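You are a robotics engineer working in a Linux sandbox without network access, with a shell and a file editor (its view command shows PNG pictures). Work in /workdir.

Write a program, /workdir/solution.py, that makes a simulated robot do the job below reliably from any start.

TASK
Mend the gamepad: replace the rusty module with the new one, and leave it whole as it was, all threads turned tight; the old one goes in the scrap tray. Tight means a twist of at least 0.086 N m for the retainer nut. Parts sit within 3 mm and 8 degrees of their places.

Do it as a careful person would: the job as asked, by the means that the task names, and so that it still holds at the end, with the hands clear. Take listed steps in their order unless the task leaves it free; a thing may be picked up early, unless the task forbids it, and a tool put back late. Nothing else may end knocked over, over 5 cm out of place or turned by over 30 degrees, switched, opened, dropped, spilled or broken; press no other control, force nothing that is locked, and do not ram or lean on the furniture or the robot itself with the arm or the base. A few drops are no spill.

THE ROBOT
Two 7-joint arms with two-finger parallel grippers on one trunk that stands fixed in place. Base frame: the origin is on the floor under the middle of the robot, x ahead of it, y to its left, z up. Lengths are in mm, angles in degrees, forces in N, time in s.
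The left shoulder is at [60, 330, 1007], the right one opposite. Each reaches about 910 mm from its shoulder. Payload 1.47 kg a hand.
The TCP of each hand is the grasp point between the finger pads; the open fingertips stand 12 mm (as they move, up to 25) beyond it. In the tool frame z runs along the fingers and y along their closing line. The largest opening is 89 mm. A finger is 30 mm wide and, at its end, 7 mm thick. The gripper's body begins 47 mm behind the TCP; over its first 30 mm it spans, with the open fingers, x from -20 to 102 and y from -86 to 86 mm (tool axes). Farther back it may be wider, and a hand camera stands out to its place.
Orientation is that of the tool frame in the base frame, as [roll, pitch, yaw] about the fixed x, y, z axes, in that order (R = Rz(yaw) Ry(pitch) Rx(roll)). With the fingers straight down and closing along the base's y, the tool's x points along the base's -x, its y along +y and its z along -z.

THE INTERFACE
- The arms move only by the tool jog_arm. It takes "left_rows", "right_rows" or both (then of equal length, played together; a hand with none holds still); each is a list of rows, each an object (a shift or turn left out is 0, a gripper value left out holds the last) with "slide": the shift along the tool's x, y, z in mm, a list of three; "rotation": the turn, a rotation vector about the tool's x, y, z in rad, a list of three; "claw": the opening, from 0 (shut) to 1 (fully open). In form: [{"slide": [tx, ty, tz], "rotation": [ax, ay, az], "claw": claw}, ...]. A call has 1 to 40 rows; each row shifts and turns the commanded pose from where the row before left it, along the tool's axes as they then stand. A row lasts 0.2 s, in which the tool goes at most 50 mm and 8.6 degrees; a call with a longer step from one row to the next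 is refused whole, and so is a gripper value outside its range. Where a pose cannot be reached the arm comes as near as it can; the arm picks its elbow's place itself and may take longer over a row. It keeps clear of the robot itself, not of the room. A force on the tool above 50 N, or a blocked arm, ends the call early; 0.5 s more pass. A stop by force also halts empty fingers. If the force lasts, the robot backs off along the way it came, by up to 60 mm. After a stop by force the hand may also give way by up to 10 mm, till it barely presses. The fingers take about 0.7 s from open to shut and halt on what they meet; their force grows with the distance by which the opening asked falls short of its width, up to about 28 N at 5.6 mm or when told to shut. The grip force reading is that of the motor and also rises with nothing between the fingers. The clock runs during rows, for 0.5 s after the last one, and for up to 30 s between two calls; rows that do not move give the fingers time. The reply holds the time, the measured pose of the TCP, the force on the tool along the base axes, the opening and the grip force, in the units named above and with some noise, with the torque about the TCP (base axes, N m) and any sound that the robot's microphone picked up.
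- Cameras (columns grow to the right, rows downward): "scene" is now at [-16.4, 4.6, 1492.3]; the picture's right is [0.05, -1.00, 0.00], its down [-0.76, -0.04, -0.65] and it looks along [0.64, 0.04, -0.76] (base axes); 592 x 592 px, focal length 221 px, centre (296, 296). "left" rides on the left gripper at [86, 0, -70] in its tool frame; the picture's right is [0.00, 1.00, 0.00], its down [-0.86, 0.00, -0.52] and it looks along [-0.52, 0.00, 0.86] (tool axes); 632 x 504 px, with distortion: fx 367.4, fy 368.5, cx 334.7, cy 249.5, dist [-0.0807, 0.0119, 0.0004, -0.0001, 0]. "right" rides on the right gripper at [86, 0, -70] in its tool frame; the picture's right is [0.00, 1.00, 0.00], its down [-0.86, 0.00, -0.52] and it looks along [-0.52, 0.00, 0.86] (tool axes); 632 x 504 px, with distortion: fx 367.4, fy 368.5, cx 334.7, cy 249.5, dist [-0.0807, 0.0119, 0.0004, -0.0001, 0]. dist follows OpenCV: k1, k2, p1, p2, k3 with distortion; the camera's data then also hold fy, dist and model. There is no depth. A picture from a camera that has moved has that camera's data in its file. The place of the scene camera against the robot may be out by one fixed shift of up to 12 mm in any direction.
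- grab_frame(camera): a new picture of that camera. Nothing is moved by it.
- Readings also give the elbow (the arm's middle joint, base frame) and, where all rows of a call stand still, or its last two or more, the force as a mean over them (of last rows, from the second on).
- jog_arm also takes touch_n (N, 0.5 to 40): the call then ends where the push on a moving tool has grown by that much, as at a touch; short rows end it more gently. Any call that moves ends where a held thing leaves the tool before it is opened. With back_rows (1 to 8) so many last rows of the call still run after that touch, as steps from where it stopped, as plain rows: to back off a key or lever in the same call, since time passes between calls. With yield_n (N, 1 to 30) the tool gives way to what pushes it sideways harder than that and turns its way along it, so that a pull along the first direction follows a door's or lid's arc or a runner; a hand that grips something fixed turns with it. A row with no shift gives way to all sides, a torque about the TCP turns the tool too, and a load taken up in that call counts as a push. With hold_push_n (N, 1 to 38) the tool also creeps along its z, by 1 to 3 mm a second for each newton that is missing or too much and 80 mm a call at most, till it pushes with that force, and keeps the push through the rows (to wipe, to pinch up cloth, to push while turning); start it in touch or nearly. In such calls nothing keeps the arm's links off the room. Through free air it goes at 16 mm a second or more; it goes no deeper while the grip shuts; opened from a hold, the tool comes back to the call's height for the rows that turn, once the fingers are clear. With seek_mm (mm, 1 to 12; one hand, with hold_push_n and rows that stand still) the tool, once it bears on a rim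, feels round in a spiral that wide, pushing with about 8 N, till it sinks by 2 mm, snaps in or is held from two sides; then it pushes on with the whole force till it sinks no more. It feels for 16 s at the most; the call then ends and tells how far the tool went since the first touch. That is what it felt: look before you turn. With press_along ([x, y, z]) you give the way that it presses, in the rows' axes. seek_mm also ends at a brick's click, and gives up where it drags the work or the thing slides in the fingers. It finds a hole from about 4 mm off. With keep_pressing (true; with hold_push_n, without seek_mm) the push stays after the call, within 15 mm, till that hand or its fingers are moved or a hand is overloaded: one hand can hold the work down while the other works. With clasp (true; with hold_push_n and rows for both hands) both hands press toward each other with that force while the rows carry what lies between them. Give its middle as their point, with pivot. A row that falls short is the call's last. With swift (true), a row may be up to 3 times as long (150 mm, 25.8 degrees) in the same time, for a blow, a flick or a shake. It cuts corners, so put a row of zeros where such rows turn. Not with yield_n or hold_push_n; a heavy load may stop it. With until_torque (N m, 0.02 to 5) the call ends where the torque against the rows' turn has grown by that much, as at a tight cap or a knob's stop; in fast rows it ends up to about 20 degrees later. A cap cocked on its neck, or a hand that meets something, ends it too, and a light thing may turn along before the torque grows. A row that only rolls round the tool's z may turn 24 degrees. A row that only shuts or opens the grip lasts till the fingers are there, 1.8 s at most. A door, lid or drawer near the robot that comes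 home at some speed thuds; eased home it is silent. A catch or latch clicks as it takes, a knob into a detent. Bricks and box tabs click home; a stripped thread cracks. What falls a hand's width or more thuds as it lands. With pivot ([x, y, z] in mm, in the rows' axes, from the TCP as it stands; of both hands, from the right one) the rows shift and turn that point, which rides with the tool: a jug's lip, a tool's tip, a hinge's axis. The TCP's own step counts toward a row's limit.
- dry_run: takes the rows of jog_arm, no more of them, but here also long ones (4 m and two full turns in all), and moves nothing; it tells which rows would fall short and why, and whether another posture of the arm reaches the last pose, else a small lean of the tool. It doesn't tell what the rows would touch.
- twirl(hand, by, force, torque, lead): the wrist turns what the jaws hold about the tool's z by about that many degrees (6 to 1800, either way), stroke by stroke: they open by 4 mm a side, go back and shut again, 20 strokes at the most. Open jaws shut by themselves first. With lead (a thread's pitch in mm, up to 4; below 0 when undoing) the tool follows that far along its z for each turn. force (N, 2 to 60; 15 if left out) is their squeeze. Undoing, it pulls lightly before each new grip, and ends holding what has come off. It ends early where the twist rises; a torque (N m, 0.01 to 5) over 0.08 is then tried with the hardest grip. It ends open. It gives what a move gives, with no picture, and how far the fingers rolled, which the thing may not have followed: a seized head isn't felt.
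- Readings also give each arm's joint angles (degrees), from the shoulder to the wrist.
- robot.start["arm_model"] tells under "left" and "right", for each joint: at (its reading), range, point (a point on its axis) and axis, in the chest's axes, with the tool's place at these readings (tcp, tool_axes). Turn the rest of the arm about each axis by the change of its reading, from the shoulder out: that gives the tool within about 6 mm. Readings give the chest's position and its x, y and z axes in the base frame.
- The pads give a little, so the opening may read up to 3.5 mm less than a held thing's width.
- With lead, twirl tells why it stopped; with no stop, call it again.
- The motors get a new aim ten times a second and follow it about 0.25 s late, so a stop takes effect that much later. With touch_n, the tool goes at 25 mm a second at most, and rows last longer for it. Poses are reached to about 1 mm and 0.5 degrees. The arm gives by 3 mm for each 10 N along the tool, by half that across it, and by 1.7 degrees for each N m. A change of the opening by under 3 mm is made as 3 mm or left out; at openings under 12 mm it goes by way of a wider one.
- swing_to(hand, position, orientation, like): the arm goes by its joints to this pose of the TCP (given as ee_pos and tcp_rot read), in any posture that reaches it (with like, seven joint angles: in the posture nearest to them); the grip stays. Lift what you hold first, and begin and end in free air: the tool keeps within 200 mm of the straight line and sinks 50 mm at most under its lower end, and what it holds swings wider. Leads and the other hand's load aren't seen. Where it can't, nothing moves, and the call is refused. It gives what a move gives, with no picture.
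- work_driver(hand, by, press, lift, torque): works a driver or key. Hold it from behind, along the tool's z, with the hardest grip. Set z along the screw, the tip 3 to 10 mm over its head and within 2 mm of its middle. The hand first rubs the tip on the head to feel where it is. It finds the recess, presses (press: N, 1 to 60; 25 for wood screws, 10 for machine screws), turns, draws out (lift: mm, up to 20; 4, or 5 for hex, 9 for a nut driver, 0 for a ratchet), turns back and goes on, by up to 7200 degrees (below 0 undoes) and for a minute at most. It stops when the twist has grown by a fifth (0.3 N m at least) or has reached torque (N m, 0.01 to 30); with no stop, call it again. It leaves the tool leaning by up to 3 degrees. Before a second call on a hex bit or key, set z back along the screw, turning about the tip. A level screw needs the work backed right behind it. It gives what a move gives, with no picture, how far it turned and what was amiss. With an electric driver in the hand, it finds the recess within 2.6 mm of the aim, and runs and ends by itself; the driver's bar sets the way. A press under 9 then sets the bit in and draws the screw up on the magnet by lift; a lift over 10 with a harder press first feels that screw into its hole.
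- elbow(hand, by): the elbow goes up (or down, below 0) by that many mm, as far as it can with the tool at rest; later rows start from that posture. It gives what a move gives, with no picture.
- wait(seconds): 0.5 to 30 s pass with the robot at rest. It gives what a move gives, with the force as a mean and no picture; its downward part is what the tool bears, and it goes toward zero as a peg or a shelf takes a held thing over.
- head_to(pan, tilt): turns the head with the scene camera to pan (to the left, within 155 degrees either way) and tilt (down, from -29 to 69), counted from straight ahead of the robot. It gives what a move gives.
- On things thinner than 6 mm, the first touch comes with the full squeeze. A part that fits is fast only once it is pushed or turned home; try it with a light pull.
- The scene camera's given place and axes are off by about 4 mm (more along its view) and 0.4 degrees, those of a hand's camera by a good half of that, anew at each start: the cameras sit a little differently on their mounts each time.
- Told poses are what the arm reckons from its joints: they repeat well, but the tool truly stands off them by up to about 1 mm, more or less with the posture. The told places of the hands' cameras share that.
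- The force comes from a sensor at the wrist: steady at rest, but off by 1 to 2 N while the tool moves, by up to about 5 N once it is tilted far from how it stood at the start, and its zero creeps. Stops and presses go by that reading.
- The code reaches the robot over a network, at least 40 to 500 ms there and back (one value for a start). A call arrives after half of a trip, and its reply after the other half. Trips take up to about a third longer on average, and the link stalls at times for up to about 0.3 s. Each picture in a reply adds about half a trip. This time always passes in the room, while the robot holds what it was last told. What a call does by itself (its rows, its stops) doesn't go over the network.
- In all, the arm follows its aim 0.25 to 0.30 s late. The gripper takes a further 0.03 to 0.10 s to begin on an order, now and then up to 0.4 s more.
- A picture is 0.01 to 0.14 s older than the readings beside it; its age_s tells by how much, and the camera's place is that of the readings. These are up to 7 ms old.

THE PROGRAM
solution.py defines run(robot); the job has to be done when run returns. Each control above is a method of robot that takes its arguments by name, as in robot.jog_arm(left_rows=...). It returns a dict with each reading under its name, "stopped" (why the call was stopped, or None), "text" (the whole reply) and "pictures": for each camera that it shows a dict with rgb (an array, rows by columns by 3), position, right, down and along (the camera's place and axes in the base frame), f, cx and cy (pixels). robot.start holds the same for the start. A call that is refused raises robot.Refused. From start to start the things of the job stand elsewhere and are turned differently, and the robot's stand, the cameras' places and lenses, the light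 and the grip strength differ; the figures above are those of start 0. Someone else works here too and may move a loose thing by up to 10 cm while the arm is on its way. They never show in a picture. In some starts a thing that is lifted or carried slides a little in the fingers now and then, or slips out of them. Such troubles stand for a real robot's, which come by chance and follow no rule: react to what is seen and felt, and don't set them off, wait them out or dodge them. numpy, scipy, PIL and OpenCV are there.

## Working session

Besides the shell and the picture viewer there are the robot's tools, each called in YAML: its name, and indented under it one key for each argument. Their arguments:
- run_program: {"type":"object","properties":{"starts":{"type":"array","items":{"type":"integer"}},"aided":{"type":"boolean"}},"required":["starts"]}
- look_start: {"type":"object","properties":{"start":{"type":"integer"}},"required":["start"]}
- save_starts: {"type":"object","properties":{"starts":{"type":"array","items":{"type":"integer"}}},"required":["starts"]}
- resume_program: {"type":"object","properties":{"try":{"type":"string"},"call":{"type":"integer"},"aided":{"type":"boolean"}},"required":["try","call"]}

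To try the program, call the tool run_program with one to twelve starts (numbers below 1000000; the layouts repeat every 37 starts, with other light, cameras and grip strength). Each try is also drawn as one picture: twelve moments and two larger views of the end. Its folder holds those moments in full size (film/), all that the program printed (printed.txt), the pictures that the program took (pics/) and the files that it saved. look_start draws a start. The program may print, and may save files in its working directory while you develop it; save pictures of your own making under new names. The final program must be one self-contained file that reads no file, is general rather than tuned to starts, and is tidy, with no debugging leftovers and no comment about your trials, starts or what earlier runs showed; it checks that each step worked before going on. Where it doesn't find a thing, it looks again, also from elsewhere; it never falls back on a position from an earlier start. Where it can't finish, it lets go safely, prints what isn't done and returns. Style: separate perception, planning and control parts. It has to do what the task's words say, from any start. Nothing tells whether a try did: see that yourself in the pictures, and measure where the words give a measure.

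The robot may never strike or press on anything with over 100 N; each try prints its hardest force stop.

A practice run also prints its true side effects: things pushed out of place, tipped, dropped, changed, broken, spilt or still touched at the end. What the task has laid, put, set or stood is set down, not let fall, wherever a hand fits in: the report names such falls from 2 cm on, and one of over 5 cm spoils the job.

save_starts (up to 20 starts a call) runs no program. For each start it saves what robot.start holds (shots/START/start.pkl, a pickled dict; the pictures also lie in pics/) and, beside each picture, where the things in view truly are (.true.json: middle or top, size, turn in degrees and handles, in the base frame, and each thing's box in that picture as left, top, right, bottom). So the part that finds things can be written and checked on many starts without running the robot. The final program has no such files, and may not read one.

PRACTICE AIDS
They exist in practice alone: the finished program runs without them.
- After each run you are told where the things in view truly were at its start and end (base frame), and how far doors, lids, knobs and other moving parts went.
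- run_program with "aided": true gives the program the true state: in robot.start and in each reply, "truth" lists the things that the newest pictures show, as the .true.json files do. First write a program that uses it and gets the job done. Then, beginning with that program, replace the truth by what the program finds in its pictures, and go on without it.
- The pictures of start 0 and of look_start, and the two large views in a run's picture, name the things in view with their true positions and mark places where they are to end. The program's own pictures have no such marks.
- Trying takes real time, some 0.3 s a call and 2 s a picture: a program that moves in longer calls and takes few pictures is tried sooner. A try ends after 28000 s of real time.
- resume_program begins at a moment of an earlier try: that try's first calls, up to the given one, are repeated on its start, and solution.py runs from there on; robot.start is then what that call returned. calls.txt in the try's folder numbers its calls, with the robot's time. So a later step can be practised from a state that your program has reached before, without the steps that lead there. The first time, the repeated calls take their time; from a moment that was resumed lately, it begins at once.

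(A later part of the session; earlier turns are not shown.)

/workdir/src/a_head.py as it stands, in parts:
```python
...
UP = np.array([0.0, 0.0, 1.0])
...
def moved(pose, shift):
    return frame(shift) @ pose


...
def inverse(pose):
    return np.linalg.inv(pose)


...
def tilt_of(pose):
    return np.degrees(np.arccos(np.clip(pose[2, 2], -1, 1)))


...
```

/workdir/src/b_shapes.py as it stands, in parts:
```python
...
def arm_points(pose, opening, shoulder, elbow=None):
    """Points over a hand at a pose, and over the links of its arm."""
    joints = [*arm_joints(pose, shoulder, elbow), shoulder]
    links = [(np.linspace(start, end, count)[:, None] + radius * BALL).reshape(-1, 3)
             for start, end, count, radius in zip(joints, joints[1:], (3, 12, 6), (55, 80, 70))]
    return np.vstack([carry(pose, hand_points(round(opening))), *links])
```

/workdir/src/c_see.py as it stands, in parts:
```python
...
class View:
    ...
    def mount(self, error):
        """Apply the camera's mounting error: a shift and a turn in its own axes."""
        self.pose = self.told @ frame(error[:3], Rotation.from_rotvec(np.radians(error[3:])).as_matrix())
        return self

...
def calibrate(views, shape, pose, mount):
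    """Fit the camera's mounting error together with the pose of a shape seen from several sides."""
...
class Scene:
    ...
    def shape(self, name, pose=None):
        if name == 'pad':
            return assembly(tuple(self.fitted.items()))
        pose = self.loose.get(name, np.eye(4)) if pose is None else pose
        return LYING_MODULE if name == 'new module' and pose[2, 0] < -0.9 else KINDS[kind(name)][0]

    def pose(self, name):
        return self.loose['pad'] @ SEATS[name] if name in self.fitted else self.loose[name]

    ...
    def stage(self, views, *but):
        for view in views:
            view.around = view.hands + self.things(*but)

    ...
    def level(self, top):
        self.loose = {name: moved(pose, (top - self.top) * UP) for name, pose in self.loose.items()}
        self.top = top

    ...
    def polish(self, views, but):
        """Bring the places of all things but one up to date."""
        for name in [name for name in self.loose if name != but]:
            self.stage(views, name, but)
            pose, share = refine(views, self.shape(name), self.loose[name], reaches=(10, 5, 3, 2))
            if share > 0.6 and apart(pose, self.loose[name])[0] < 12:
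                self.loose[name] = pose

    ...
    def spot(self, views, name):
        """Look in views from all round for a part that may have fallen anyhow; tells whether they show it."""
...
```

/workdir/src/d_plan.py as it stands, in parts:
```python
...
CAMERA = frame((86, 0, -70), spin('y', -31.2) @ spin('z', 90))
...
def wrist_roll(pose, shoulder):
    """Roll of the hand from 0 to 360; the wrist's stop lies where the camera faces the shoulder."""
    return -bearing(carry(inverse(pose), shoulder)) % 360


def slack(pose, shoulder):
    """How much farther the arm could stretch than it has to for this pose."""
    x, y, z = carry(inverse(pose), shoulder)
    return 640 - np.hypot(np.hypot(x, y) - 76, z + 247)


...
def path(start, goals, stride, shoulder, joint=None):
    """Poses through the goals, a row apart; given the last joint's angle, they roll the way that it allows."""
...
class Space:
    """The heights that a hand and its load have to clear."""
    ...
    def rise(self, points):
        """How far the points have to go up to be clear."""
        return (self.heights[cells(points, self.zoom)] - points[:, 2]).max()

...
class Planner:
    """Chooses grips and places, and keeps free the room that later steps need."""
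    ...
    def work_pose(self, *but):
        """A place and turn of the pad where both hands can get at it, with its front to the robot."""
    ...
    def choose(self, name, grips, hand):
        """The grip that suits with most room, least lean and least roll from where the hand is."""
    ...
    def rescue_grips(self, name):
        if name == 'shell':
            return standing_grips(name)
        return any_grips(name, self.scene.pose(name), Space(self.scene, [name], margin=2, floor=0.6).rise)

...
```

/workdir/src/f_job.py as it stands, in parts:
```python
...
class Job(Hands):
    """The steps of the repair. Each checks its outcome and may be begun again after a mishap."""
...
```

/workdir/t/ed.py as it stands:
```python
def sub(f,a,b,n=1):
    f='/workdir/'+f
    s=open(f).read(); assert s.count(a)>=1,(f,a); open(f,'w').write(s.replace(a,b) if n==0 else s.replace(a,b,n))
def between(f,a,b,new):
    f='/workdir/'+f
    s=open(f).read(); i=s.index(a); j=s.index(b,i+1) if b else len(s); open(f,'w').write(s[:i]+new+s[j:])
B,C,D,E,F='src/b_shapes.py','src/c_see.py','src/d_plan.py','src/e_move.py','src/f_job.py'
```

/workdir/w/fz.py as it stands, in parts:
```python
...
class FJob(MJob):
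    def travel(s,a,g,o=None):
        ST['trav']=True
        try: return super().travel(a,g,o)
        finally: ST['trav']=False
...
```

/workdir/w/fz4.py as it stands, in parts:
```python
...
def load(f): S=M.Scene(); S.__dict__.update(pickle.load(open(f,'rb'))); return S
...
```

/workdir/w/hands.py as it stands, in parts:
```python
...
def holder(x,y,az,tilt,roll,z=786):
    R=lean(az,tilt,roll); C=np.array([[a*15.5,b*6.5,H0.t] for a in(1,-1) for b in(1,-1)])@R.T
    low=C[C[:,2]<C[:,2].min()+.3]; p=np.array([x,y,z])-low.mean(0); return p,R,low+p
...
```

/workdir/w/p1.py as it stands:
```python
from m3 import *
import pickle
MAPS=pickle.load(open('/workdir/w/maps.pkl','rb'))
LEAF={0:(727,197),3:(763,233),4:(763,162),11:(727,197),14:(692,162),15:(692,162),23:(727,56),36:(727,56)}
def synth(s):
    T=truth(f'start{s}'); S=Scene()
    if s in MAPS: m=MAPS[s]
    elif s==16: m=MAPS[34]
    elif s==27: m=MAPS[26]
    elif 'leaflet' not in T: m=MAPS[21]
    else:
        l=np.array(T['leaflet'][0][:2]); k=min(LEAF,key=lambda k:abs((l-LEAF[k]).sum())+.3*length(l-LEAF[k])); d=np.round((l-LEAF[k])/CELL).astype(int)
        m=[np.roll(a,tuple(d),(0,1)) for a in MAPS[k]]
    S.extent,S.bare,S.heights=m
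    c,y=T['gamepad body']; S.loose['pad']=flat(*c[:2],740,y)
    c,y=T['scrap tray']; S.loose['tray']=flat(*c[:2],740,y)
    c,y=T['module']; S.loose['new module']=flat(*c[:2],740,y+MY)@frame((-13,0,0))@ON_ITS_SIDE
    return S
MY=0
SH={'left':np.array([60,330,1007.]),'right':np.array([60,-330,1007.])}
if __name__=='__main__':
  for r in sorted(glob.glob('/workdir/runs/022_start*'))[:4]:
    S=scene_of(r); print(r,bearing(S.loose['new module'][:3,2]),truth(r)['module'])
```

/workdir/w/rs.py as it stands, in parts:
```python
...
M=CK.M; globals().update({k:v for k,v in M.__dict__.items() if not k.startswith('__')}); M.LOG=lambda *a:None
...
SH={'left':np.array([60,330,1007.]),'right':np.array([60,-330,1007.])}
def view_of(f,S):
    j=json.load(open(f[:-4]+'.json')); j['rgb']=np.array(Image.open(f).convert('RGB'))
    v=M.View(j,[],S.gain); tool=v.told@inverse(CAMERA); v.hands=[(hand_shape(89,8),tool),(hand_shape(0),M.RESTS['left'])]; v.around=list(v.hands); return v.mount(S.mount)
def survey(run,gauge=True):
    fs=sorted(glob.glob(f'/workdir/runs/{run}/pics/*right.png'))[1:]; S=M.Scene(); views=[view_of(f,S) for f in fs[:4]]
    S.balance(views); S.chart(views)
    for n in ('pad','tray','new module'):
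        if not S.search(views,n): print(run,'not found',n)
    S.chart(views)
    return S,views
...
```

```bash
cd /workdir && cat src/e_move.py
```

```text
# ======================================================================================
# Control
# ======================================================================================

HOLD_FORCE, PULL_FORCE, PUSH_FORCE = 35, 33, 38
HEAVY = 1.7  # The pad weighs more than this, and each of its parts less.


def row(step):
    return {'slide': step[:3, 3].tolist(), 'rotation': Rotation.from_matrix(step[:3, :3]).as_rotvec().tolist()}


class Arm:
    """One arm and its hand. Every move starts from the measured pose, so errors do not add up."""

    def __init__(self, robot, side, readings):
        self.robot, self.side, self.readings = robot, side, readings
        self.shoulder = np.add(readings['chest position'], readings['arm_model'][side]['point'][0])
        self.tare, self.pressing, self.sounds = np.zeros(3), None, ''

    def read(self, name):
        return np.array(self.readings[f'{self.side}_{name}'], float)

    @property
    def pose(self):
        return frame(self.read('ee_pos'), spin('xyz', self.read('tcp_rot')))

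    @property
    def height(self):
        return self.read('ee_pos')[2]

    @property
    def width(self):
        return float(self.read('width'))

    @property
    def force(self):
        return self.read('wrist_force') - self.tare

    @property
    def twist(self):
        return self.read('moment')[2]

    @property
    def points(self):
        return arm_points(self.pose, self.width, self.shoulder, self.read('elbow'))

    @property
    def twisted(self):
        """Whether the shoulder or the wrist has flipped over, as may happen when the hand leans."""
        angles = self.read('joint angles')
        return np.abs(angles[[0, 2, 4]]).max() > 95 or angles[5] < 10

    @property
    def stopped(self):
        return self.readings['stopped']

    def order(self, control, **arguments):
        try:
            self.readings.update(control(**arguments))
        except self.robot.Refused as refusal:
            raise Trouble(f'a move was refused ({refusal})') from refusal
        self.sounds += ''.join(line for line in self.readings['text'].splitlines() if line.startswith('heard'))
        if 'left the tool' in (self.stopped or ''):
            raise Trouble('the load slipped out of the fingers')

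    def play(self, rows, **options):
        for first in range(0, len(rows), 40):
            self.order(self.robot.jog_arm, **{f'{self.side}_rows': rows[first:first + 40]}, **options)
            if self.stopped:
                break

    def raise_elbow(self, within):
        """Bring the elbow back up, where the planning takes it to be."""
        if length(self.read('elbow') - arm_joints(self.pose, self.shoulder)[2]) > within:
            self.order(self.robot.elbow, hand=self.side, by=150)

    def swing(self, goal):
        """Go by the joints, in free air, into the usual posture: the elbow up and the wrist bent downwards."""
        root, _, elbow = arm_joints(goal, self.shoulder)
        way, mirror = bearing(root - self.shoulder), 1 if self.side == 'right' else -1
        rolls = mirror * np.array([way, 90 * goal[:3, 2] @ heading(way + 90), wrist_roll(goal, elbow) - 180])
        self.order(self.robot.swing_to, hand=self.side, position=goal[:3, 3].tolist(),
                   orientation=Rotation.from_matrix(goal[:3, :3]).as_euler('xyz', degrees=True).tolist(),
                   like=np.array([rolls[0], 10, 0, 90, rolls[1], 80, rolls[2]]).tolist())
        if self.stopped:
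            raise Trouble(f'the {self.side} arm did not get into its posture: {self.stopped}')

    def path(self, goals, stride=45.0, start=None):
        joint = self.read('joint angles')[6] if self.side == 'right' else None
        return path(self.pose if start is None else start, goals, stride, self.shoulder, joint)

    def follow(self, poses, opening=None, **options):
        rows = [row(inverse(a) @ b) for a, b in zip(poses, poses[1:])]
        if opening is not None:
            rows[0]['claw'] = min(1.0, opening / WIDEST)
        self.play(rows, **options)

    def go(self, *goals, opening=None, stride=45.0):
        """Move through free air."""
        self.follow(self.path(goals, stride), opening)
        miss, turn = apart(self.pose, goals[-1])
        if self.stopped or miss > 10 or turn > 4:
            raise Trouble(f'the {self.side} hand did not get to its goal: {self.stopped or "out of reach"}')
        self.zero()

    def zero(self):
        self.tare = self.read('wrist_force')

    def shift(self, vector, stride=45.0, **options):
        self.follow(self.path([moved(self.pose, vector)], stride), **options)

    def settle(self, goal, within=0.6):
        for _ in range(4):
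            miss = goal[:3, 3] - self.pose[:3, 3]
            if length(miss[:2]) < within and abs(miss[2]) < 0.8:
                break
            self.follow(self.path([goal]))

    def lower(self, goal, beyond=0.0, slow=3.0):
        """Go to the goal, the last part and so much beyond it gently; tells whether that touched."""
        near = moved(goal, slow * UP)
        poses = self.path([near])[:-1] if self.height > near[2, 3] else [self.pose]
        self.follow(poses + glide(poses[-1], moved(goal, -beyond * UP), 0, 1.6)[0], touch_n=4.0)
        return bool(self.stopped)

    def grip(self, opening):
        self.play([{'claw': min(1.0, opening / WIDEST)}])

    def strain(self, step):
        """Aim so much farther against what holds the tool, and aside so as to keep the force upright."""
        step = step + self.force * (0.35, 0.35, 0)
        self.shift(step, 4.0)
        return step

    def press(self, force):
        """Press straight down without straying aside, and keep that up until told to let up."""
        if self.pressing is None:
            start = self.read('ee_pos')
            self.pressing = unit(sum(self.strain((start - self.read('ee_pos')) * (1, 1, 0) - 3.5 * UP) for _ in range(5)))
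        self.play([{}] * 6, hold_push_n=force, press_along=(self.pressing @ self.pose[:3, :3]).tolist(), keep_pressing=True)

    def let_up(self):
        if self.pressing is not None:
            way, start, self.pressing = self.pressing, self.height, None
            for _ in range(4):
                if self.height < start + 8:
                    self.shift(-20 * way, 7.0)

    def relax(self):
        """Come up off whatever the tool bears on, and take the force that is left as none."""
        if self.force[2] > 1.5:
            self.strain((0.8 * self.force[2] + 3) * UP)
        self.zero()

    def feel_in(self, radius):
        """Feel round on a rim till what the hand holds sinks into its hole."""
        self.play([{}, {}], hold_push_n=8, seek_mm=radius, press_along=(-UP @ self.pose[:3, :3]).tolist())

    def tug(self):
        """Lift a little and come back; tells whether the pad came up with what the hand holds."""
        start = self.pose
        self.shift(4 * UP)
        weight = -self.force[2]
        self.follow(self.path([start]))
        return weight > HEAVY

    def pull(self, limit):
        """Pull upwards, harder and harder; tells whether what the hand holds came loose."""
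        start, strained, self.sounds = self.height, 0, ''
        for step in (6, 4, 3, 3, 3, 3, 3, 3, 3, 3):
            strained += self.strain(step * UP)
            if self.stopped:
                return False
            if self.height > start + 3 and ('pop' in self.sounds or -self.force[2] < 2):
                return True
            if self.height > start + 9 or -self.force[2] > limit:
                break
        self.shift(-strained, 5.0)
        return False


def rolling(degrees, pitch=0.0, rate=23.0):
    """Rows that roll the tool about its axis while it follows a thread."""
    count = int(np.ceil(abs(degrees) / rate))
    return [row(flat(0, 0, pitch * degrees / count / 360, degrees / count)) for _ in range(count)]


Load = namedtuple('Load', 'name pose grip')


class Hands:
    """Looking, taking, carrying and setting down with the right hand, and holding with the left."""

    STATIONS = ((450, -200), (520, 60), (720, -10), (720, -280))

    def __init__(self, robot):
        self.robot, self.readings = robot, dict(robot.start)
        self.worker, self.holder = Arm(robot, 'right', self.readings), Arm(robot, 'left', self.readings)
        self.scene = Scene()
        self.planner = Planner(self.scene, {arm.side: arm.shoulder for arm in (self.worker, self.holder)})
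        self.load, self.holding, self.view, self.subject, self.blocked = None, None, None, None, False

    def look(self):
        self.readings.update(self.robot.grab_frame(camera='right'))
        picture = self.readings.pop('pictures')['right']
        hands = [(hand_shape(round(self.worker.width), 8), self.worker.pose), (hand_shape(0), self.holder.pose)]
        self.follow_load()
        self.view = View(picture, hands, self.scene.gain).mount(self.scene.mount)
        return self.view

    def look_from(self, poses):
        for pose in poses:
            self.visit(pose, None if self.load else WIDEST)
            yield self.look()

    def overview(self):
        return self.look_from(frame((x, y, 1200), hand_axes(0) @ spin('z', 90)) @ inverse(CAMERA) for x, y in self.STATIONS)

    def look_round(self, x, y):
        return self.look_from(self.planner.viewpoints(np.array([x, y, self.scene.top + 18])))

    def comb(self, name):
        """Search for a thing that rests on the bench: round its last known place, from high up, and all over."""
        first = chain(self.look_round(*self.scene.pose(name)[:2, 3]), self.overview()) if name in self.scene.loose else ()
        views = chain(first, *(self.look_round(*place) for place in self.STATIONS))
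        if not any(self.scene.recognise(view, name) for view in views):
            raise Trouble(f'the {name} is nowhere in sight')

    def locate(self, name):
        """Find a thing at or near its known place; tells whether the hand could stay put for that."""
        if self.scene.recognise(self.look(), name):
            return True
        if name not in ('pad', 'tray'):
            raise Trouble(f'the {name} is not where it was')
        self.let_pad_go()
        self.comb(name)
        return False

    def find(self, name):
        """Find a part in any attitude: round its last known place, else round the places that an overview hints at."""
        def places():
            yield carry(scene.pose(name), scene.shape(name).middle)
            yield from scene.clues(scene.leftovers(list(self.overview()), name), name)
            yield from self.STATIONS

        scene = self.scene
        if not any(scene.spot(list(self.look_round(*place[:2])), name) for place in places()):
            raise Trouble(f'the {name} is nowhere in sight')

    def follow_load(self):
        if self.load and self.load.name in self.scene.loose:
            self.scene.loose[self.load.name] = self.worker.pose @ self.load.pose

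    def untwist(self):
        """Take the right hand aside without turning its wrist, and get the arm into its usual posture there."""
        worker, rest = self.worker, RESTS['right']
        turn = bearing(rest[:3, 3] - worker.shoulder) - bearing(worker.pose[:3, 3] - worker.shoulder)
        self.travel(worker, frame(rest[:3, 3], spin('z', turn) @ worker.pose[:3, :3]))
        worker.swing(rest)

    def visit(self, goal, opening):
        """Bring the right hand to a pose; if it arrives empty and upright but twisted, put that right and come again."""
        self.travel(self.worker, goal, opening)
        if self.worker.twisted and tilt_of(goal) > 170 and not self.load:
            self.untwist()
            self.travel(self.worker, goal, opening)

    def travel(self, arm, goal, opening=None):
        """Move a hand over everything that is in the way, with room for its load to slide down in the fingers.

        The fingers take up their new opening on the way or, if there is no room for that, at the goal."""
        other = self.holder if arm is self.worker else self.worker
        load = self.load if arm is self.worker else None
        cargo = carry(load.pose, self.scene.shape(load.name).points[::5]) if load else np.empty((0, 3))

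        def cloud(width, sag, pose):
            limb = arm_points(pose, arm.width if width is None else width, arm.shoulder)
            return np.vstack([limb, carry(pose, cargo) - sag * UP])

        for (margin, sag), width in product(((18, 14), (10, 6), (4, 0)), dict.fromkeys((opening, None))):
            space = Space(self.scene, [load.name] if load else [], other.points, margin, 10 if load else 50)
            stations = space.route(arm.pose, goal, arm.shoulder, lambda way: arm.path(way[1:], 15.0, way[0]),
                                   partial(cloud, width, sag))
            if stations:
                arm.go(*stations, opening=width, stride=25.0 if load and load.name == 'pad' else 45.0)
                arm.raise_elbow(40 if arm is self.worker else 130)
                if width != opening:
                    arm.grip(opening)
                return self.follow_load()
        raise Trouble('no clear way was found')

    def hover(self, name, grip, aside=(0, 0, 0)):
        pose = self.scene.pose(name)
        self.visit(moved(pose @ grip.pose, HOVER * UP + pose[:3, :3] @ aside), grip.opening)

    def reach_for(self, name, choose, aside=(0, 0, 0)):
        """Hover over a thing until it is seen right below; gives the grip that was chosen."""
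        for _ in range(4):
            grip, before = choose(), self.scene.pose(name)
            self.hover(name, grip, aside)
            stayed = self.locate('pad' if name in self.scene.fitted else name)
            miss, turn = apart(before @ grip.pose, self.scene.pose(name) @ grip.pose)
            if stayed and miss < 10 and turn < 10:
                return grip
        raise Trouble(f'the {name} does not stay put')

    def take(self, name, grip):
        worker, goal = self.worker, self.scene.pose(name) @ grip.pose
        self.blocked = worker.lower(goal, slow=0.0) and worker.height > goal[2, 3] + 2.5
        if self.blocked:
            raise Trouble(f'the hand met something on its way to the {name}')
        worker.settle(goal, 0.8)
        soft = kind(name) == 'cap' and name in self.scene.loose
        worker.grip(min(grip.width, grip_for(name).width) - 4.5 if soft else 0)
        if abs(worker.width - grip.width) > grip.play + 5 * soft:
            if name in self.scene.fitted:
                self.loosened(name)
            raise Trouble(f'the fingers missed the {name}')
        offset = carry(inverse(worker.pose), goal[:3, 3]) * (1, 0, 1)
        self.load = Load(name, moved(inverse(grip.pose), offset), grip)

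    def loosened(self, seat):
        self.subject = self.scene.loosen(seat)
        self.load = self.load and self.load._replace(name=self.subject)

    def pick(self, name, grips=None):
        self.subject, grips = name, grips or partial(standing_grips, name)
        self.take(name, self.reach_for(name, lambda: self.planner.choose(name, grips(), self.worker.pose)))
        self.worker.shift(12 * UP, 6.0)

    def lift_off(self, over):
        """Lift the load straight up from where the hand took it."""
        worker = self.worker
        worker.follow(worker.path([moved(over, (worker.height + 2 - over[2, 3]) * UP), moved(over, HOVER * UP)]), touch_n=6.0)
        if worker.stopped or worker.force[2] < -HEAVY:
            worker.lower(over)
            self.let_load_go()
            raise Trouble(f'the {self.subject} is caught')
        self.follow_load()

    def let_load_go(self):
        self.follow_load()
        load, self.load = self.load, None
        self.worker.grip(load.grip.opening)

    def set_down(self, pose):
        """Stand the load at a pose on the bench, and draw the hand away."""
        worker, scene = self.worker, self.scene
        name, goal = self.load.name, pose @ inverse(self.load.pose)
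        self.travel(worker, moved(goal, 30 * UP))
        if not worker.lower(goal, beyond=32):
            raise Trouble(f'the {name} did not come down on the bench')
        # A load that touches early has either slid in the fingers or met something; a look tells which.
        early = worker.height - goal[2, 3]
        self.load = self.load._replace(pose=inverse(moved(goal, early * UP)) @ pose)
        self.follow_load()
        if early > 6 and not scene.track(self.look(), name):
            self.planner.claims['something unseen'] = carry(pose, scene.shape(name).points)
            raise Trouble(f'the {name} did not come to rest on the bench')
        self.let_load_go()
        scene.loose[name] = moved(pose, (scene.pose(name) - pose)[:3, 3] * (1, 1, 0))
        worker.go(moved(worker.pose, HOVER * UP))

    def park(self):
        find = partial(self.planner.parking, self.load.name, self.load.grip)
        try:
            pose = find(self.holder.pose)
        except Trouble:
            self.send_holder_home()
            pose = find()
        self.planner.claims.pop(self.load.name, None)
        self.set_down(pose)

    def drag(self, name):
        """Slide a part out into the open under the fingertips."""
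        worker, (pose, shift) = self.worker, self.planner.drag(name)
        self.visit(moved(pose, HOVER * UP), 0)
        worker.settle(moved(pose, HOVER * UP))
        if worker.lower(pose, beyond=28, slow=8):
            worker.shift(-3.5 * UP)
            worker.shift(shift, 6.0)
            self.scene.loose[name] = moved(self.scene.pose(name), shift)
        worker.go(moved(worker.pose, HOVER * UP))

    def retrieve(self, name):
        """Get a part, wherever and however it lies, to stand on the bench where it can be taken as usual."""
        scene, planner = self.scene, self.planner
        self.subject, doubted = name, False
        for _ in range(8):
            self.find(name)
            if scene.seat_under(name):
                return scene.fit(name, scene.seat_under(name))
            if planner.is_ready(name) or name == 'old module' and scene.in_tray(name):
                return None
            try:
                grip = planner.choose(name, [] if self.blocked else planner.rescue_grips(name), self.worker.pose)
            except Trouble:
                self.blocked = False
                self.drag(name)
                continue
            self.hover(name, grip)
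            doubted = not (scene.track(self.look(), name) or doubted)
            if not doubted:
                self.take(name, grip)
                self.lift_off(self.worker.pose)
                self.park()
        raise Trouble(f'the {name} does not stand up')

    def bring_holder(self, hold):
        """Bring the left hand just over the place where it is to bear on the pad."""
        goal = moved(self.scene.pose('pad') @ hold, 18 * UP)
        self.send_holder_home()
        self.travel(self.worker, RESTS['right'])
        self.holder.swing(self.planner.perch(goal))
        self.travel(self.holder, self.planner.gateway(goal))
        self.travel(self.holder, goal)

    def bear_down(self, hold):
        goal = self.scene.pose('pad') @ hold
        self.holder.go(moved(goal, 7 * UP))
        self.holder.settle(moved(goal, 7 * UP))
        if not self.holder.lower(goal, beyond=6, slow=7) or abs(self.holder.height - goal[2, 3]) > 4:
            raise Trouble('the left hand did not find the pad')
        self.holding = hold
        self.holder.press(HOLD_FORCE)

    def let_pad_go(self):
        if self.holding is not None:
            self.holding = None
            self.holder.let_up()

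    def send_holder_home(self):
        holder = self.holder
        self.let_pad_go()
        if apart(holder.pose, RESTS['left'])[0] > 30:
            self.travel(self.worker, RESTS['right'])
            if holder.height < self.scene.top + 110:
                self.travel(holder, self.planner.gateway(holder.pose))
            if holder.height < RESTS['left'][2, 3]:
                self.travel(holder, self.planner.perch(holder.pose))
            holder.swing(RESTS['left'])
```

```bash
cd /workdir && cat w/r129.py; echo ----; cat w/fz.py; echo ----; cat runs/077_start166/printed.txt; sed -n 1,80p runs/077_start166/calls.txt | cut -c1-150; ls runs/077_start166/pics | head -70
```

```text
import sys,pickle,json,time,importlib.util
import numpy as np
spec=importlib.util.spec_from_file_location('M','/workdir/solution.py'); M=importlib.util.module_from_spec(spec); spec.loader.exec_module(M)
st=pickle.load(open('/workdir/runs/071_start129/ck3.pkl','rb'))
j=json.load(open('/workdir/runs/070_start129/pics/063_right.json'))
cam=M.frame(j['position'],M.Rotation.from_matrix(np.c_[j['right'],j['down'],j['along']]).as_matrix())
tool=cam@M.inverse(M.CAMERA)
class R: start=st['readings']; Refused=Exception
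job=M.Job(R); job.scene.__dict__.update(st['scene']); job.scene.fitted=st['fitted']
w=job.worker; sh=w.shoulder
print('tool',tool.round(2),'slack',M.slack(tool,sh),'roll',M.wrist_roll(tool,sh), 'top',job.scene.top)
print({n:p[:3,3].round() for n,p in job.scene.loose.items()})
for dz in (0,max(0,job.scene.top+125-tool[2,3])):
  t=M.moved(tool,dz*M.UP)
  job.readings['right_ee_pos']=t[:3,3]; job.readings['right_tcp_rot']=M.Rotation.from_matrix(t[:3,:3]).as_euler('xyz',degrees=True)
  q=list(job.readings['right_joint angles']); q[6]=M.wrist_roll(t,sh)-175; job.readings['right_joint angles']=q; job.readings['right_width']=30
  w.go=lambda *s,**k: print('   go',[(p[:3,3].round().tolist()) for p in s]); w.raise_elbow=lambda x:None
  for m in (18,10,4): print('  start rise',m,[M.Space(job.scene,[],job.holder.points,m,50).rise(M.arm_points(t,o,sh)).round(1) for o in (30,89)])
  for place in ((812,-82),job.scene.pose('pad')[:2,3]):
    for g in job.planner.viewpoints(np.array([*place,job.scene.top+18])):
        print(dz,'goal',g[:3,3].round(),'slack',round(M.slack(g,sh)),'roll',round(M.wrist_roll(g,sh)),'tilt',round(180-M.tilt_of(g)))
        try: job.travel(w,g,89.)
        except M.Trouble as e: print('   ',e)
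----
"""whole job, kinematics only, with things moved and dropped"""
exec(open("/workdir/w/p3lib.py").read())
import io,contextlib,traceback
def free_place(job,name,pose,far,rng,turn=20):
    S=job.scene; sp=M.Space(S,[name],margin=2)
    for _ in range(200):
        p=frame(pose[:3,3]+far*np.sqrt(rng.random())*heading(rng.uniform(0,360)),spin('z',rng.uniform(-turn,turn))@pose[:3,:3])
        pts=carry(p,S.shape(name).points)
        if S.bare[M.cells(pts)].all() and sp.clears(pts): return p
    return None
class FArm(MArm):
    def play(s,rows,**k):
        job=ST['job']; ev=ST['ev']
        if s.side=='right' and job.load and ST.get('trav') and ('drop',ST['step']) in ev and job.load.name in job.scene.loose:
            ev.remove(('drop',ST['step'])); rng=ST['rng']; n=job.load.name; old=job.scene.loose[n]
            k=int(rng.integers(1,len(rows)+1)); super().play(rows[:k]); S=job.scene; now=s.pose@job.load.pose
            ax=spin('z',rng.uniform(0,360) if n not in('pad','shell') else yaw_of(now))
            if M.kind(n) in('module','old module') and rng.random()<.7: ax=ax@spin('y',90)
            if M.kind(n) in('cap','nut'): ax=ax@spin('y',rng.choice([0,90,90,180] if n!='nut' else [0,90]))
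            if n=='cross': ax=ax@spin('y',rng.choice([0,0,180]))
            p=free_place(job,n,moved(M.resting(S.shape(n),ax),(*now[:2,3],S.top)) if n!='pad' else frame((*now[:2,3],S.top),ax),rng.choice([20,60,120]) if n not in('pad','shell') else 30,rng)
            if p is None: return super().play(rows[k:])
            ST['true'][n]=p; ST['lost']=True; s.readings['right_width']=0; ST['note']+=f' drop{ST["step"]}:{n}@{p[:2,3].round().tolist()}/{round(tilt_of(p))}'
            raise M.Trouble('slipped')
        w=s.readings[s.side+'_width']; super().play(rows,**k)
        if s.side=='right' and job.load and not ST.get('lost'): s.readings['right_width']=max(s.readings['right_width'],job.load.grip.width)
    def relax(s): pass
class FJob(MJob):
    def travel(s,a,g,o=None):
        ST['trav']=True
        try: return super().travel(a,g,o)
        finally: ST['trav']=False
    def shove(s,n):
        if ('move',ST['step']) in ST['ev'] and n in s.scene.loose and not(s.load and s.load.name==n) and n!='pad':
            ST['ev'].remove(('move',ST['step'])); p=free_place(s,n,s.scene.pose(n),100,ST['rng'])
            if p is not None: ST['true'][n]=p; ST['note']+=f' move{ST["step"]}:{n}@{p[:2,3].round().tolist()}'
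        return n in ST['true']
    def locate(s,n):
        if not s.shove(n): return True
        if n not in('pad','tray'): raise M.Trouble('not where it was')
        s.let_pad_go(); s.comb(n); return False
    def comb(s,n):
        next(s.look_round(*s.scene.pose(n)[:2,3]),None)
        if n in ST['true']: s.scene.loose[n]=ST['true'].pop(n)
    def find(s,n):
        super().find(n)
        if n in ST['true']: s.scene.loose[n]=ST['true'].pop(n)
    def take(s,n,g): ST['lost']=False; super().take(n,g)
    def hover(s,n,g,aside=(0,0,0)):
        super().hover(n,g,aside)
        if sys._getframe(1).f_code.co_name=='retrieve': s.shove(n)
    def set_down(s,pose):
        n=s.load.name; super().set_down(pose); p=s.scene.loose[n]
        if tilt_of(p)<60 and n=='old module' and not s.scene.in_tray(n): s.scene.loose[n]=flat(*p[:2,3],s.scene.top,yaw_of(p))
    def unscrew(s):
        if 'nut' in s.scene.fitted: super().unscrew()
    def screw_on(s):
        if 'nut' not in s.scene.fitted: s.offer('nut','nut'); s.seated('nut')
        s.reach_for('nut',lambda:s.nut_grip(135,29))
M.Arm=FArm; M.Scene.track=lambda s,v,n:n not in ST['true']
def one(seed):
    global ST
    s=seed%37; rng=np.random.default_rng(seed)
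    r=CK.R(); r.start={**base,'left_wrist_force':np.zeros(3),'right_wrist_force':np.zeros(3),'right_gripper_force':0}; job=FJob(r); job.scene.__dict__.update(synth(s).__dict__); t=time.time()
    ev={('move',int(rng.choice([2,3,3,3,11]))),('move',int(rng.integers(4,20))),('drop',int(rng.integers(2,20))),('drop',int(rng.integers(2,20)))}
    ST=dict(rows=0,slack=(999,),gap=(999,),z=(0,),job=job,step=0,ev=ev,rng=rng,true={},note=''); out=''; buf=io.StringIO()
    try:
        with contextlib.redirect_stdout(sys.stdout if 'V' in sys.argv else buf):
            for k,(text,step) in enumerate(job.steps()): ST['step']=k; job.persist(step)
        d=M.apart(job.scene.pose('pad'),job.home)
        if d[0]>45 or d[1]>28: out=f'AWAY {d[0]:.0f} {d[1]:.0f}'
    except M.Trouble as e: out=f'TROUBLE {k} '+'|'.join(dict.fromkeys(buf.getvalue().replace('Mishap: ','').splitlines()[-6:]))
    except Exception as e: out='CRASH '+traceback.format_exc()[-600:]
    extra=[l for l in dict.fromkeys(buf.getvalue().splitlines()) if 'slipped' not in l and 'not where' not in l]
    print(seed,s,'slack',ST['slack'],'gap',ST['gap'][0],f'{time.time()-t:.0f}s',ST['note'],out or (extra or ''),flush=True)
if __name__=='__main__':
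    if 'V' in sys.argv: M.LOG=lambda *a:print(traceback.format_exc()[-1500:]) if a[0]=='MISHAP' else None
    M.traceback=traceback
    for a in sys.argv[1:]:
        if a.isdigit(): one(int(a))
----
Mishap: no clear way was found.
The gamepad is mended, and the rusty module lies in the scrap tray.
1 1.5 s jog_arm
2 3.1 s jog_arm
3 4.8 s jog_arm
4 7.0 s swing_to
5 12.4 s jog_arm
6 12.8 s grab_frame
7 15.3 s jog_arm
8 15.7 s grab_frame
9 18.0 s jog_arm
10 18.3 s grab_frame
11 21.1 s jog_arm
12 21.4 s grab_frame
13 30.7 s jog_arm
14 34.5 s jog_arm
15 40.5 s jog_arm
16 41.8 s elbow
17 42.0 s grab_frame
18 44.6 s jog_arm
19 44.9 s grab_frame
20 47.5 s jog_arm
21 47.7 s grab_frame
22 50.3 s jog_arm
23 50.6 s grab_frame
24 53.1 s jog_arm
25 53.4 s grab_frame
26 61.5 s jog_arm
27 62.9 s elbow
28 63.1 s grab_frame
29 66.4 s jog_arm
30 68.3 s jog_arm
31 69.8 s jog_arm
32 72.6 s jog_arm
33 75.5 s jog_arm
34 76.7 s jog_arm
35 78.1 s jog_arm
36 80.5 s jog_arm
37 80.8 s grab_frame
38 83.5 s jog_arm
39 83.8 s grab_frame
40 86.5 s jog_arm
41 86.8 s grab_frame
42 89.3 s jog_arm
43 90.6 s elbow
44 90.9 s grab_frame
45 93.5 s jog_arm
46 94.7 s elbow
47 95.0 s grab_frame
48 113.3 s jog_arm
49 120.0 s jog_arm
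50 120.3 s grab_frame
51 122.4 s jog_arm
52 122.7 s grab_frame
53 125.2 s jog_arm
54 125.6 s grab_frame
55 128.2 s jog_arm
56 128.5 s grab_frame
57 131.0 s jog_arm
58 131.4 s grab_frame
59 133.9 s jog_arm
60 135.2 s elbow
61 135.5 s grab_frame
62 153.9 s jog_arm
63 154.2 s grab_frame
64 157.5 s jog_arm
65 158.8 s jog_arm
66 160.0 s jog_arm
67 163.5 s jog_arm
68 167.5 s jog_arm
69 168.8 s elbow
70 171.7 s jog_arm
71 172.9 s jog_arm
72 174.3 s jog_arm
73 180.8 s jog_arm
74 181.0 s grab_frame
75 183.7 s jog_arm
76 184.0 s grab_frame
77 186.6 s jog_arm
78 186.9 s grab_frame
79 189.6 s jog_arm
80 189.9 s grab_frame
000_left.json
000_left.png
000_right.json
000_right.png
000_scene.json
000_scene.png
008_right.json
008_right.png
010_right.json
010_right.png
013_right.json
013_right.png
015_right.json
015_right.png
022_right.json
022_right.png
024_right.json
024_right.png
027_right.json
027_right.png
029_right.json
029_right.png
032_right.json
032_right.png
036_right.json
036_right.png
048_right.json
048_right.png
050_right.json
050_right.png
053_right.json
053_right.png
056_right.json
056_right.png
060_right.json
060_right.png
065_right.json
065_right.png
067_right.json
067_right.png
069_right.json
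069_right.png
072_right.json
072_right.png
074_right.json
074_right.png
078_right.json
078_right.png
081_right.json
081_right.png
094_right.json
094_right.png
097_right.json
097_right.png
099_right.json
099_right.png
101_right.json
101_right.png
103_right.json
103_right.png
106_right.json
106_right.png
119_right.json
119_right.png
122_right.json
122_right.png
125_right.json
125_right.png
129_right.json
129_right.png
```

```bash
cd /workdir && cat w/p3lib.py | head -90; ls w/sv | tr '\n' ' '; cat w/ck.py; nproc
```

```text
"""whole job, kinematics only"""
from p1 import *
import ck as CK
M=CK.M
base=CK.ck('047_start16',3).readings
M.LOG=lambda *a:None
class MArm(M.Arm):
    def put(s,p):
        old=s.pose; s.readings[s.side+'_ee_pos']=p[:3,3].copy(); s.readings[s.side+'_tcp_rot']=Rotation.from_matrix(p[:3,:3]).as_euler('xyz',degrees=True)
        s.readings[s.side+'_elbow']=arm_joints(p,s.shoulder)[2]; q=list(s.readings[s.side+'_joint angles']); q[6]=M.wrist_roll(p,s.shoulder)-175; s.readings[s.side+'_joint angles']=q; s.readings['stopped']=None
    def play(s,rows,**k):
        p=s.pose; ST['rows']+=len(rows)
        for r in rows:
            p=p@frame(r.get('slide',(0,0,0)),Rotation.from_rotvec(r.get('rotation',(0,0,0))).as_matrix())
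            if 'claw' in r: s.readings[s.side+'_width']=r['claw']*89
            sl=M.slack(p,s.shoulder)
            if sl<ST['slack'][0]: ST['slack']=(round(sl),ST['step'],s.side)
            o=ST['job'].holder if s.side=='right' else ST['job'].worker
            g=M.forearm_gap(arm_joints(p,s.shoulder),arm_joints(o.pose,o.shoulder))
            if g<ST['gap'][0]: ST['gap']=(round(g),ST['step'],s.side)
            ST['z']=max(ST['z'],(round(p[2,3]),ST['step'],s.side)) if ST['step']>1 and s.side=='right' else ST['z']
        s.put(p)
    def lower(s,goal,beyond=0.,slow=3.): s.put(goal); return beyond>0
    def press(s,f=0): s.pressing=-UP; s.sounds='snap'
    def let_up(s):
        if s.pressing is not None: s.pressing=None; s.shift(10*UP)
    def pull(s,l): s.shift(6*UP); return True
    def raise_elbow(s,w): pass
    def swing(s,g): s.put(g)
    def tug(s): return True
class MJob(M.Job):
    def look(s): s.follow_load()
    def locate(s,n): return True
    def check_load(s): pass
    def find(s,n): list(s.look_round(*carry(s.scene.pose(n),s.scene.shape(n).middle)[:2]))
    def take(s,name,grip):
        s.worker.put(s.scene.pose(name)@grip.pose); s.readings['right_width']=grip.width; s.load=M.Load(name,inverse(grip.pose),grip)
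    def set_down(s,pose):
        n=s.load.name; super().set_down(pose); p=s.scene.loose[n]
        if tilt_of(p)<60 and n!='old module': s.scene.loose[n]=flat(*p[:2,3],s.scene.top,yaw_of(p))
    def survey(s):
        s.holder.put(M.RESTS['left']); s.readings['left_width']=0; list(s.overview())
    def gauge(s):
        g=s.planner.bare_spot(); s.travel(s.worker,moved(g,40*UP),0); list(s.look_round(*carry(s.scene.pose('pad'),(0,10,0))[:2])); s.home=s.scene.pose('pad')
    def unscrew(s):
        s.send_holder_home(); s.take('nut',s.reach_for('nut',lambda:s.nut_grip(-135,28))); s.worker.play(M.rolling(-270)); s.scene.loose['pad']=s.scene.loose['pad']@flat(0,9,0,TURN)@flat(0,-9,0); s.loosened('nut'); s.lift_off(s.worker.pose); s.park()
    def screw_on(s):
        s.offer('nut','nut'); s.seated('nut'); s.reach_for('nut',lambda:s.nut_grip(135,29))
    def move_pad(s,p,w=(12,8)):
        if w[0]<2: ST['note']='REPLACED'
        super().move_pad(p,w)
    def find_rust(s):
        s.travel(s.worker,moved(s.scene.pose('pad')@SEATS['bar']@grip_for('bar').pose,90*UP),89); s.rusty=RUSTY; s.scene.fitted[RUSTY]='old module'; s.planner.to_pull={RUSTY}
M.Arm=MArm; M.Scene.track=lambda s,v,n:True
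TURN=7 if 'T' in sys.argv else 3 if 't' in sys.argv else 0
RUSTY='right module' if 'R' in sys.argv else 'left module'
057_start20.pkl 057_start46.pkl 057_start47.pkl 057_start49.pkl 057_start50.pkl 057_start51.pkl 057_start52.pkl 057_start54.pkl 057_start55.pkl 062_start0.pkl 062_start1022.pkl 062_start1024.pkl 062_start1032.pkl 062_start1039.pkl 062_start1044.pkl 062_start1072.pkl 062_start28.pkl 062_start29.pkl 062_start30.pkl 062_start56.pkl 063_start100.pkl 063_start101.pkl 063_start103.pkl 063_start104.pkl 063_start107.pkl 063_start108.pkl 063_start109.pkl 064_start102.pkl 064_start1031.pkl 064_start105.pkl 064_start106.pkl 064_start110.pkl 064_start111.pkl 065_start112.pkl 065_start113.pkl 065_start114.pkl 065_start115.pkl 065_start116.pkl 065_start117.pkl 065_start118.pkl 065_start119.pkl 065_start121.pkl 065_start122.pkl 065_start123.pkl 066_start120.pkl 070_start124.pkl 070_start125.pkl 070_start126.pkl 070_start127.pkl 070_start128.pkl 070_start130.pkl 070_start131.pkl 070_start132.pkl 070_start133.pkl 070_start134.pkl 070_start135.pkl 072_start129.pkl 073_start136.pkl 073_start137.pkl 073_start138.pkl 073_start139.pkl 073_start140.pkl 073_start141.pkl 073_start142.pkl 073_start143.pkl 073_start144.pkl 073_start145.pkl 073_start146.pkl 073_start147.pkl import sys,glob,pickle,numpy as np
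src='\n\n'.join(open(f).read() for f in sorted(glob.glob('/workdir/src/?_*.py')))
import types
M=types.ModuleType('solution'); M.__dict__['LOG']=print; exec(compile(src,'src','exec'),M.__dict__)
globals().update({k:v for k,v in M.__dict__.items() if not k.startswith('__')})
class R: pass
def ck(run,k):
    st=pickle.load(open((glob.glob(f'/workdir/runs/{run}')+glob.glob(f'/workdir/runs/{run}*'))[0]+f'/ck{k}.pkl','rb'))
    r=R(); r.start=st['readings']; job=Job(r)
    job.scene.__dict__.update(st['scene']); job.planner.claims=st['claims']
    job.scene.fitted=st['fitted'] if isinstance(st['fitted'],dict) else {n:'old module' if x else n for n,x in st['fitted']}
    job.__dict__.update(st['job']); return job
2
```

```bash
cd /workdir && cat > w/r166.py <<'EOF'
import sys; sys.path.insert(0,'/workdir/w')
from rs import *
run='077_start166'
S,views=survey(run)
fs=sorted(glob.glob(f'/workdir/runs/{run}/pics/*right.png'))[1:]
S.level(740.0) if len(sys.argv)<2 else S.level(float(sys.argv[1]))
vs=[view_of(f,S) for f in fs[4:9]]
S.stage(vs,'pad'); mount,pose,share=M.calibrate(vs,S.shape('pad'),S.pose('pad'),S.mount); print('share',share,pose[:3,3]); S.mount=mount; S.loose['pad']=pose
S.polish([v.mount(mount) for v in views],'pad')
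P=M.Planner(S,SH); S.loose['pad']=P.work_pose('new module')
out=[]
for grp in (fs[10:15],fs[15:20]):
    vs=[view_of(f,S) for f in grp]; print([f[-13:] for f in grp],S.spot(vs,'new module'),S.pose('new module').round(2))
    out.append((dict(S.loose),vs[-1].told@inverse(CAMERA)))
pickle.dump((S.__dict__,out),open('/workdir/w/r166.pkl','wb'))
EOF
python3 w/r166.py
```

```text
share 0.8256880733944955 [618.22508562 -81.6139141  740.        ]
['048_right.png', '050_right.png', '053_right.png', '056_right.png', '060_right.png'] True [[ 0.0000e+00  2.8000e-01  9.6000e-01  7.9387e+02]
 [-0.0000e+00  9.6000e-01 -2.8000e-01 -7.5050e+01]
 [-1.0000e+00  0.0000e+00  0.0000e+00  7.5000e+02]
 [ 0.0000e+00  0.0000e+00  0.0000e+00  1.0000e+00]]
['065_right.png', '067_right.png', '069_right.png', '072_right.png', '074_right.png'] True [[ 0.0000e+00  2.8000e-01  9.6000e-01  7.9378e+02]
 [-0.0000e+00  9.6000e-01 -2.8000e-01 -7.5050e+01]
 [-1.0000e+00  0.0000e+00  0.0000e+00  7.5000e+02]
 [ 0.0000e+00  0.0000e+00  0.0000e+00  1.0000e+00]]
```

```bash
cd /workdir && cat > w/r166b.py <<'EOF'
import sys; sys.path.insert(0,'/workdir/w')
from rs import *
d,out=pickle.load(open('/workdir/w/r166.pkl','rb'))
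st=pickle.load(open('/workdir/runs/071_start129/ck3.pkl','rb'))
class R: start=st['readings']; Refused=Exception
rng=np.random.default_rng(0)
for k in range(14):
    job=M.Job(R); job.scene.__dict__.update(d); loose,tool=out[0]; job.scene.loose=dict(loose); S=job.scene; n='new module'
    dd=rng.uniform(-2.5,2.5,3)*(1,1,0)*(k>0); S.loose[n]=moved(S.loose[n],dd)
    w=job.worker; sh=w.shoulder; t=tool
    job.readings['right_ee_pos']=t[:3,3]; job.readings['right_tcp_rot']=M.Rotation.from_matrix(t[:3,:3]).as_euler('xyz',degrees=True)
    q=list(job.readings['right_joint angles']); q[6]=M.wrist_roll(t,sh)-175; job.readings['right_joint angles']=q; job.readings['right_width']=89
    w.go=lambda *s,**k: print('   go',[(p[:3,3].round().tolist()) for p in s]); w.raise_elbow=lambda x:None; w.grip=lambda x:None
    try: g=job.planner.choose(n,job.planner.rescue_grips(n),w.pose)
    except M.Trouble as e: print(dd,e); continue
    p=S.pose(n)@g.pose; h=moved(p,50*UP)
    print(dd.round(1),'grip',p[:3,3].round(),'tilt',round(180-tilt_of(p)),'roll',round(M.wrist_roll(p,sh)),'slack',round(M.slack(p,sh)),round(M.slack(h,sh)),'open',g.opening,'rise',[M.Space(S,[],job.holder.points,m,50).rise(M.arm_points(h,g.opening,sh)).round(1) for m in (18,10,4,2)],'start slack',round(M.slack(t,sh)),'roll',round(M.wrist_roll(t,sh)))
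    t0=time.time()
    try: job.travel(w,h,g.opening)
    except M.Trouble as e: print('   ',e)
    print('    %.1f s'%(time.time()-t0))
EOF
python3 w/r166b.py
```

```text
[ 0. -0. -0.] grip [800. -77. 778.] tilt 20 roll 221 slack -2 -2 open 30.200000000000045 rise [np.float64(83.2), np.float64(32.4), np.float64(19.2), np.float64(-8.8)] start slack 85 roll 290
    no clear way was found
    4.5 s
[-2.4  1.6  0. ] grip [799. -76. 778.] tilt 20 roll 221 slack -2 -2 open 30.200000000000045 rise [np.float64(57.8), np.float64(19.2), np.float64(7.1), np.float64(-8.8)] start slack 85 roll 290
   go [[799.0, -76.0, 843.0], [799.0, -76.0, 828.0]]
    3.1 s
[0.5 1.1 0. ] grip [799. -75. 768.] tilt 55 roll 249 slack 61 69 open 30.200000000000045 rise [np.float64(9.6), np.float64(-0.9), np.float64(-0.9), np.float64(-0.9)] start slack 85 roll 290
   go [[799.0, -75.0, 833.0], [799.0, -75.0, 818.0]]
    0.0 s
[ 2.2  1.6 -0. ] grip [798. -74. 770.] tilt 20 roll 221 slack -1 -1 open 30.200000000000045 rise [np.float64(65.5), np.float64(26.9), np.float64(14.8), np.float64(-1.1)] start slack 85 roll 290
   go [[798.0, -74.0, 850.0], [798.0, -74.0, 820.0]]
    1.5 s
[ 1.8 -2.3  0. ] grip [797. -78. 779.] tilt 62 roll 258 slack 70 79 open 30.200000000000045 rise [np.float64(-11.3), np.float64(-13.6), np.float64(-13.6), np.float64(-13.6)] start slack 85 roll 290
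   go [[797.0, -78.0, 829.0]]
    0.0 s
[-1.6  1.8  0. ] grip [800. -76. 778.] tilt 20 roll 221 slack -2 -3 open 30.200000000000045 rise [np.float64(83.2), np.float64(32.4), np.float64(19.2), np.float64(-8.8)] start slack 85 roll 290
    no clear way was found
    4.6 s
[-1.  -0.4 -0. ] grip [803. -78. 778.] tilt 20 roll 221 slack -4 -4 open 30.200000000000045 rise [np.float64(70.1), np.float64(32.4), np.float64(7.1), np.float64(-8.8)] start slack 85 roll 290
   go [[803.0, -78.0, 843.0], [803.0, -78.0, 828.0]]
    3.1 s
[-1.9  0.9  0. ] grip [800. -77. 778.] tilt 20 roll 221 slack -2 -2 open 30.200000000000045 rise [np.float64(83.2), np.float64(32.4), np.float64(19.2), np.float64(-8.8)] start slack 85 roll 290
    no clear way was found
    4.7 s
[ 0.6 -0.6  0. ] grip [802. -78. 778.] tilt 20 roll 221 slack -4 -4 open 30.200000000000045 rise [np.float64(70.1), np.float64(32.4), np.float64(7.1), np.float64(-8.8)] start slack 85 roll 290
   go [[802.0, -78.0, 843.0], [802.0, -78.0, 828.0]]
    3.1 s
[2.4 0.9 0. ] grip [799. -75. 770.] tilt 20 roll 221 slack -1 -1 open 30.200000000000045 rise [np.float64(65.5), np.float64(26.9), np.float64(14.8), np.float64(-1.1)] start slack 85 roll 290
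   go [[799.0, -75.0, 850.0], [799.0, -75.0, 820.0]]
    1.5 s
[ 0.9 -0.6 -0. ] grip [803. -78. 778.] tilt 20 roll 221 slack -4 -4 open 30.200000000000074 rise [np.float64(70.1), np.float64(32.4), np.float64(7.1), np.float64(-8.8)] start slack 85 roll 290
   go [[803.0, -78.0, 843.0], [803.0, -78.0, 828.0]]
    3.1 s
[ 1.1  0.1 -0. ] grip [799. -76. 770.] tilt 20 roll 221 slack -1 -1 open 30.200000000000074 rise [np.float64(65.5), np.float64(26.9), np.float64(14.8), np.float64(-1.1)] start slack 85 roll 290
   go [[799.0, -76.0, 850.0], [799.0, -76.0, 820.0]]
    1.5 s
[-0.1  1.9  0. ] grip [798. -74. 768.] tilt 55 roll 250 slack 61 69 open 30.200000000000045 rise [np.float64(9.6), np.float64(-0.9), np.float64(-0.9), np.float64(-0.9)] start slack 85 roll 290
   go [[798.0, -74.0, 833.0], [798.0, -74.0, 818.0]]
    0.0 s
[-0.7  0.4 -0. ] grip [797. -76. 768.] tilt 55 roll 249 slack 62 71 open 30.200000000000074 rise [np.float64(1.4), np.float64(-0.9), np.float64(-0.9), np.float64(-0.9)] start slack 85 roll 290
   go [[797.0, -76.0, 833.0], [797.0, -76.0, 818.0]]
    0.0 s
```

```bash
cd /workdir && PYTHONPATH=t python3 - <<'EOF'
from ed import *
sub(E,"product(((18, 14), (10, 6), (4, 0)), dict.fromkeys((opening, None)))","product(((18, 14), (10, 6), (4, 0), (2, 0)), dict.fromkeys((opening, None)))")
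EOF
python3 w/r166b.py | grep -v grip | head -30; (timeout 500 python3 w/fz4.py $(seq 1300 1319) > w/fzA.txt 2>&1 & timeout 500 python3 w/fz4.py 56 $(seq 1320 1339) > w/fzB.txt 2>&1; wait); cut -c1-260 w/fzA.txt w/fzB.txt
```

```text
   go [[800.0, -77.0, 828.0]]
    4.6 s
   go [[799.0, -76.0, 843.0], [799.0, -76.0, 828.0]]
    3.1 s
   go [[799.0, -75.0, 833.0], [799.0, -75.0, 818.0]]
    0.0 s
   go [[798.0, -74.0, 850.0], [798.0, -74.0, 820.0]]
    1.5 s
   go [[797.0, -78.0, 829.0]]
    0.0 s
   go [[800.0, -76.0, 828.0]]
    4.6 s
   go [[803.0, -78.0, 843.0], [803.0, -78.0, 828.0]]
    3.1 s
   go [[800.0, -77.0, 828.0]]
    4.4 s
   go [[802.0, -78.0, 843.0], [802.0, -78.0, 828.0]]
    2.9 s
   go [[799.0, -75.0, 850.0], [799.0, -75.0, 820.0]]
    1.4 s
   go [[803.0, -78.0, 843.0], [803.0, -78.0, 828.0]]
    3.0 s
   go [[799.0, -76.0, 850.0], [799.0, -76.0, 820.0]]
    1.5 s
   go [[798.0, -74.0, 833.0], [798.0, -74.0, 818.0]]
    0.0 s
   go [[797.0, -76.0, 833.0], [797.0, -76.0, 818.0]]
    0.0 s
1300 5 slack (30, 3, 'right') gap 194 6s  
1301 6 slack (38, 3, 'right') gap 202 6s  
1302 7 slack (28, 2, 'right') gap 186 9s  
1303 8 slack (25, 4, 'right') gap 185 45s  
1304 9 slack (16, 3, 'right') gap 188 22s  
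1305 10 slack (41, 5, 'right') gap 208 6s  
1306 11 slack (32, 7, 'right') gap 228 9s  
1307 12 slack (24, 16, 'right') gap 203 6s  
1308 13 slack (9, 19, 'right') gap 204 6s  
1309 14 slack (11, 19, 'right') gap 213 5s  
1310 15 slack (44, 3, 'right') gap 225 6s  
1311 16 slack (30, 6, 'right') gap 225 5s  
1312 17 slack (48, 5, 'right') gap 207 6s  
1313 18 slack (33, 19, 'right') gap 212 5s  
1314 19 slack (25, 3, 'right') gap 197 6s  
1315 20 slack (28, 7, 'right') gap 198 17s  
1316 21 slack (16, 16, 'right') gap 173 33s  
1317 22 slack (24, 16, 'right') gap 195 16s  
1318 23 slack (26, 7, 'right') gap 204 6s  
1319 24 slack (17, 19, 'right') gap 225 12s  
56 19 slack (1, 3, 'right') gap 202 8s  
1320 25 slack (8, 19, 'right') gap 196 9s  
1321 26 slack (26, 11, 'right') gap 196 9s  
1322 27 slack (25, 2, 'right') gap 182 36s  
1323 28 slack (7, 2, 'right') gap 188 32s  
1324 29 slack (37, 3, 'right') gap 204 6s  
1325 30 slack (21, 19, 'right') gap 187 17s  
1326 31 slack (11, 19, 'right') gap 196 6s  
1327 32 slack (14, 11, 'right') gap 197 7s  
1328 33 slack (19, 2, 'right') gap 202 6s  
1329 34 slack (21, 11, 'right') gap 190 18s  
1330 35 slack (55, 0, 'right') gap 204 7s  
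1331 36 slack (25, 3, 'right') gap 197 6s  
1332 0 slack (39, 5, 'right') gap 211 6s  
1333 1 slack (33, 17, 'right') gap 208 6s  
1334 2 slack (35, 11, 'right') gap 195 6s  
1335 3 slack (23, 11, 'right') gap 200 7s  
1336 4 slack (39, 3, 'right') gap 196 7s  
1337 5 slack (25, 3, 'right') gap 201 5s  
1338 6 slack (36, 3, 'right') gap 192 27s  
1339 7 slack (30, 3, 'right') gap 221 6s  
```

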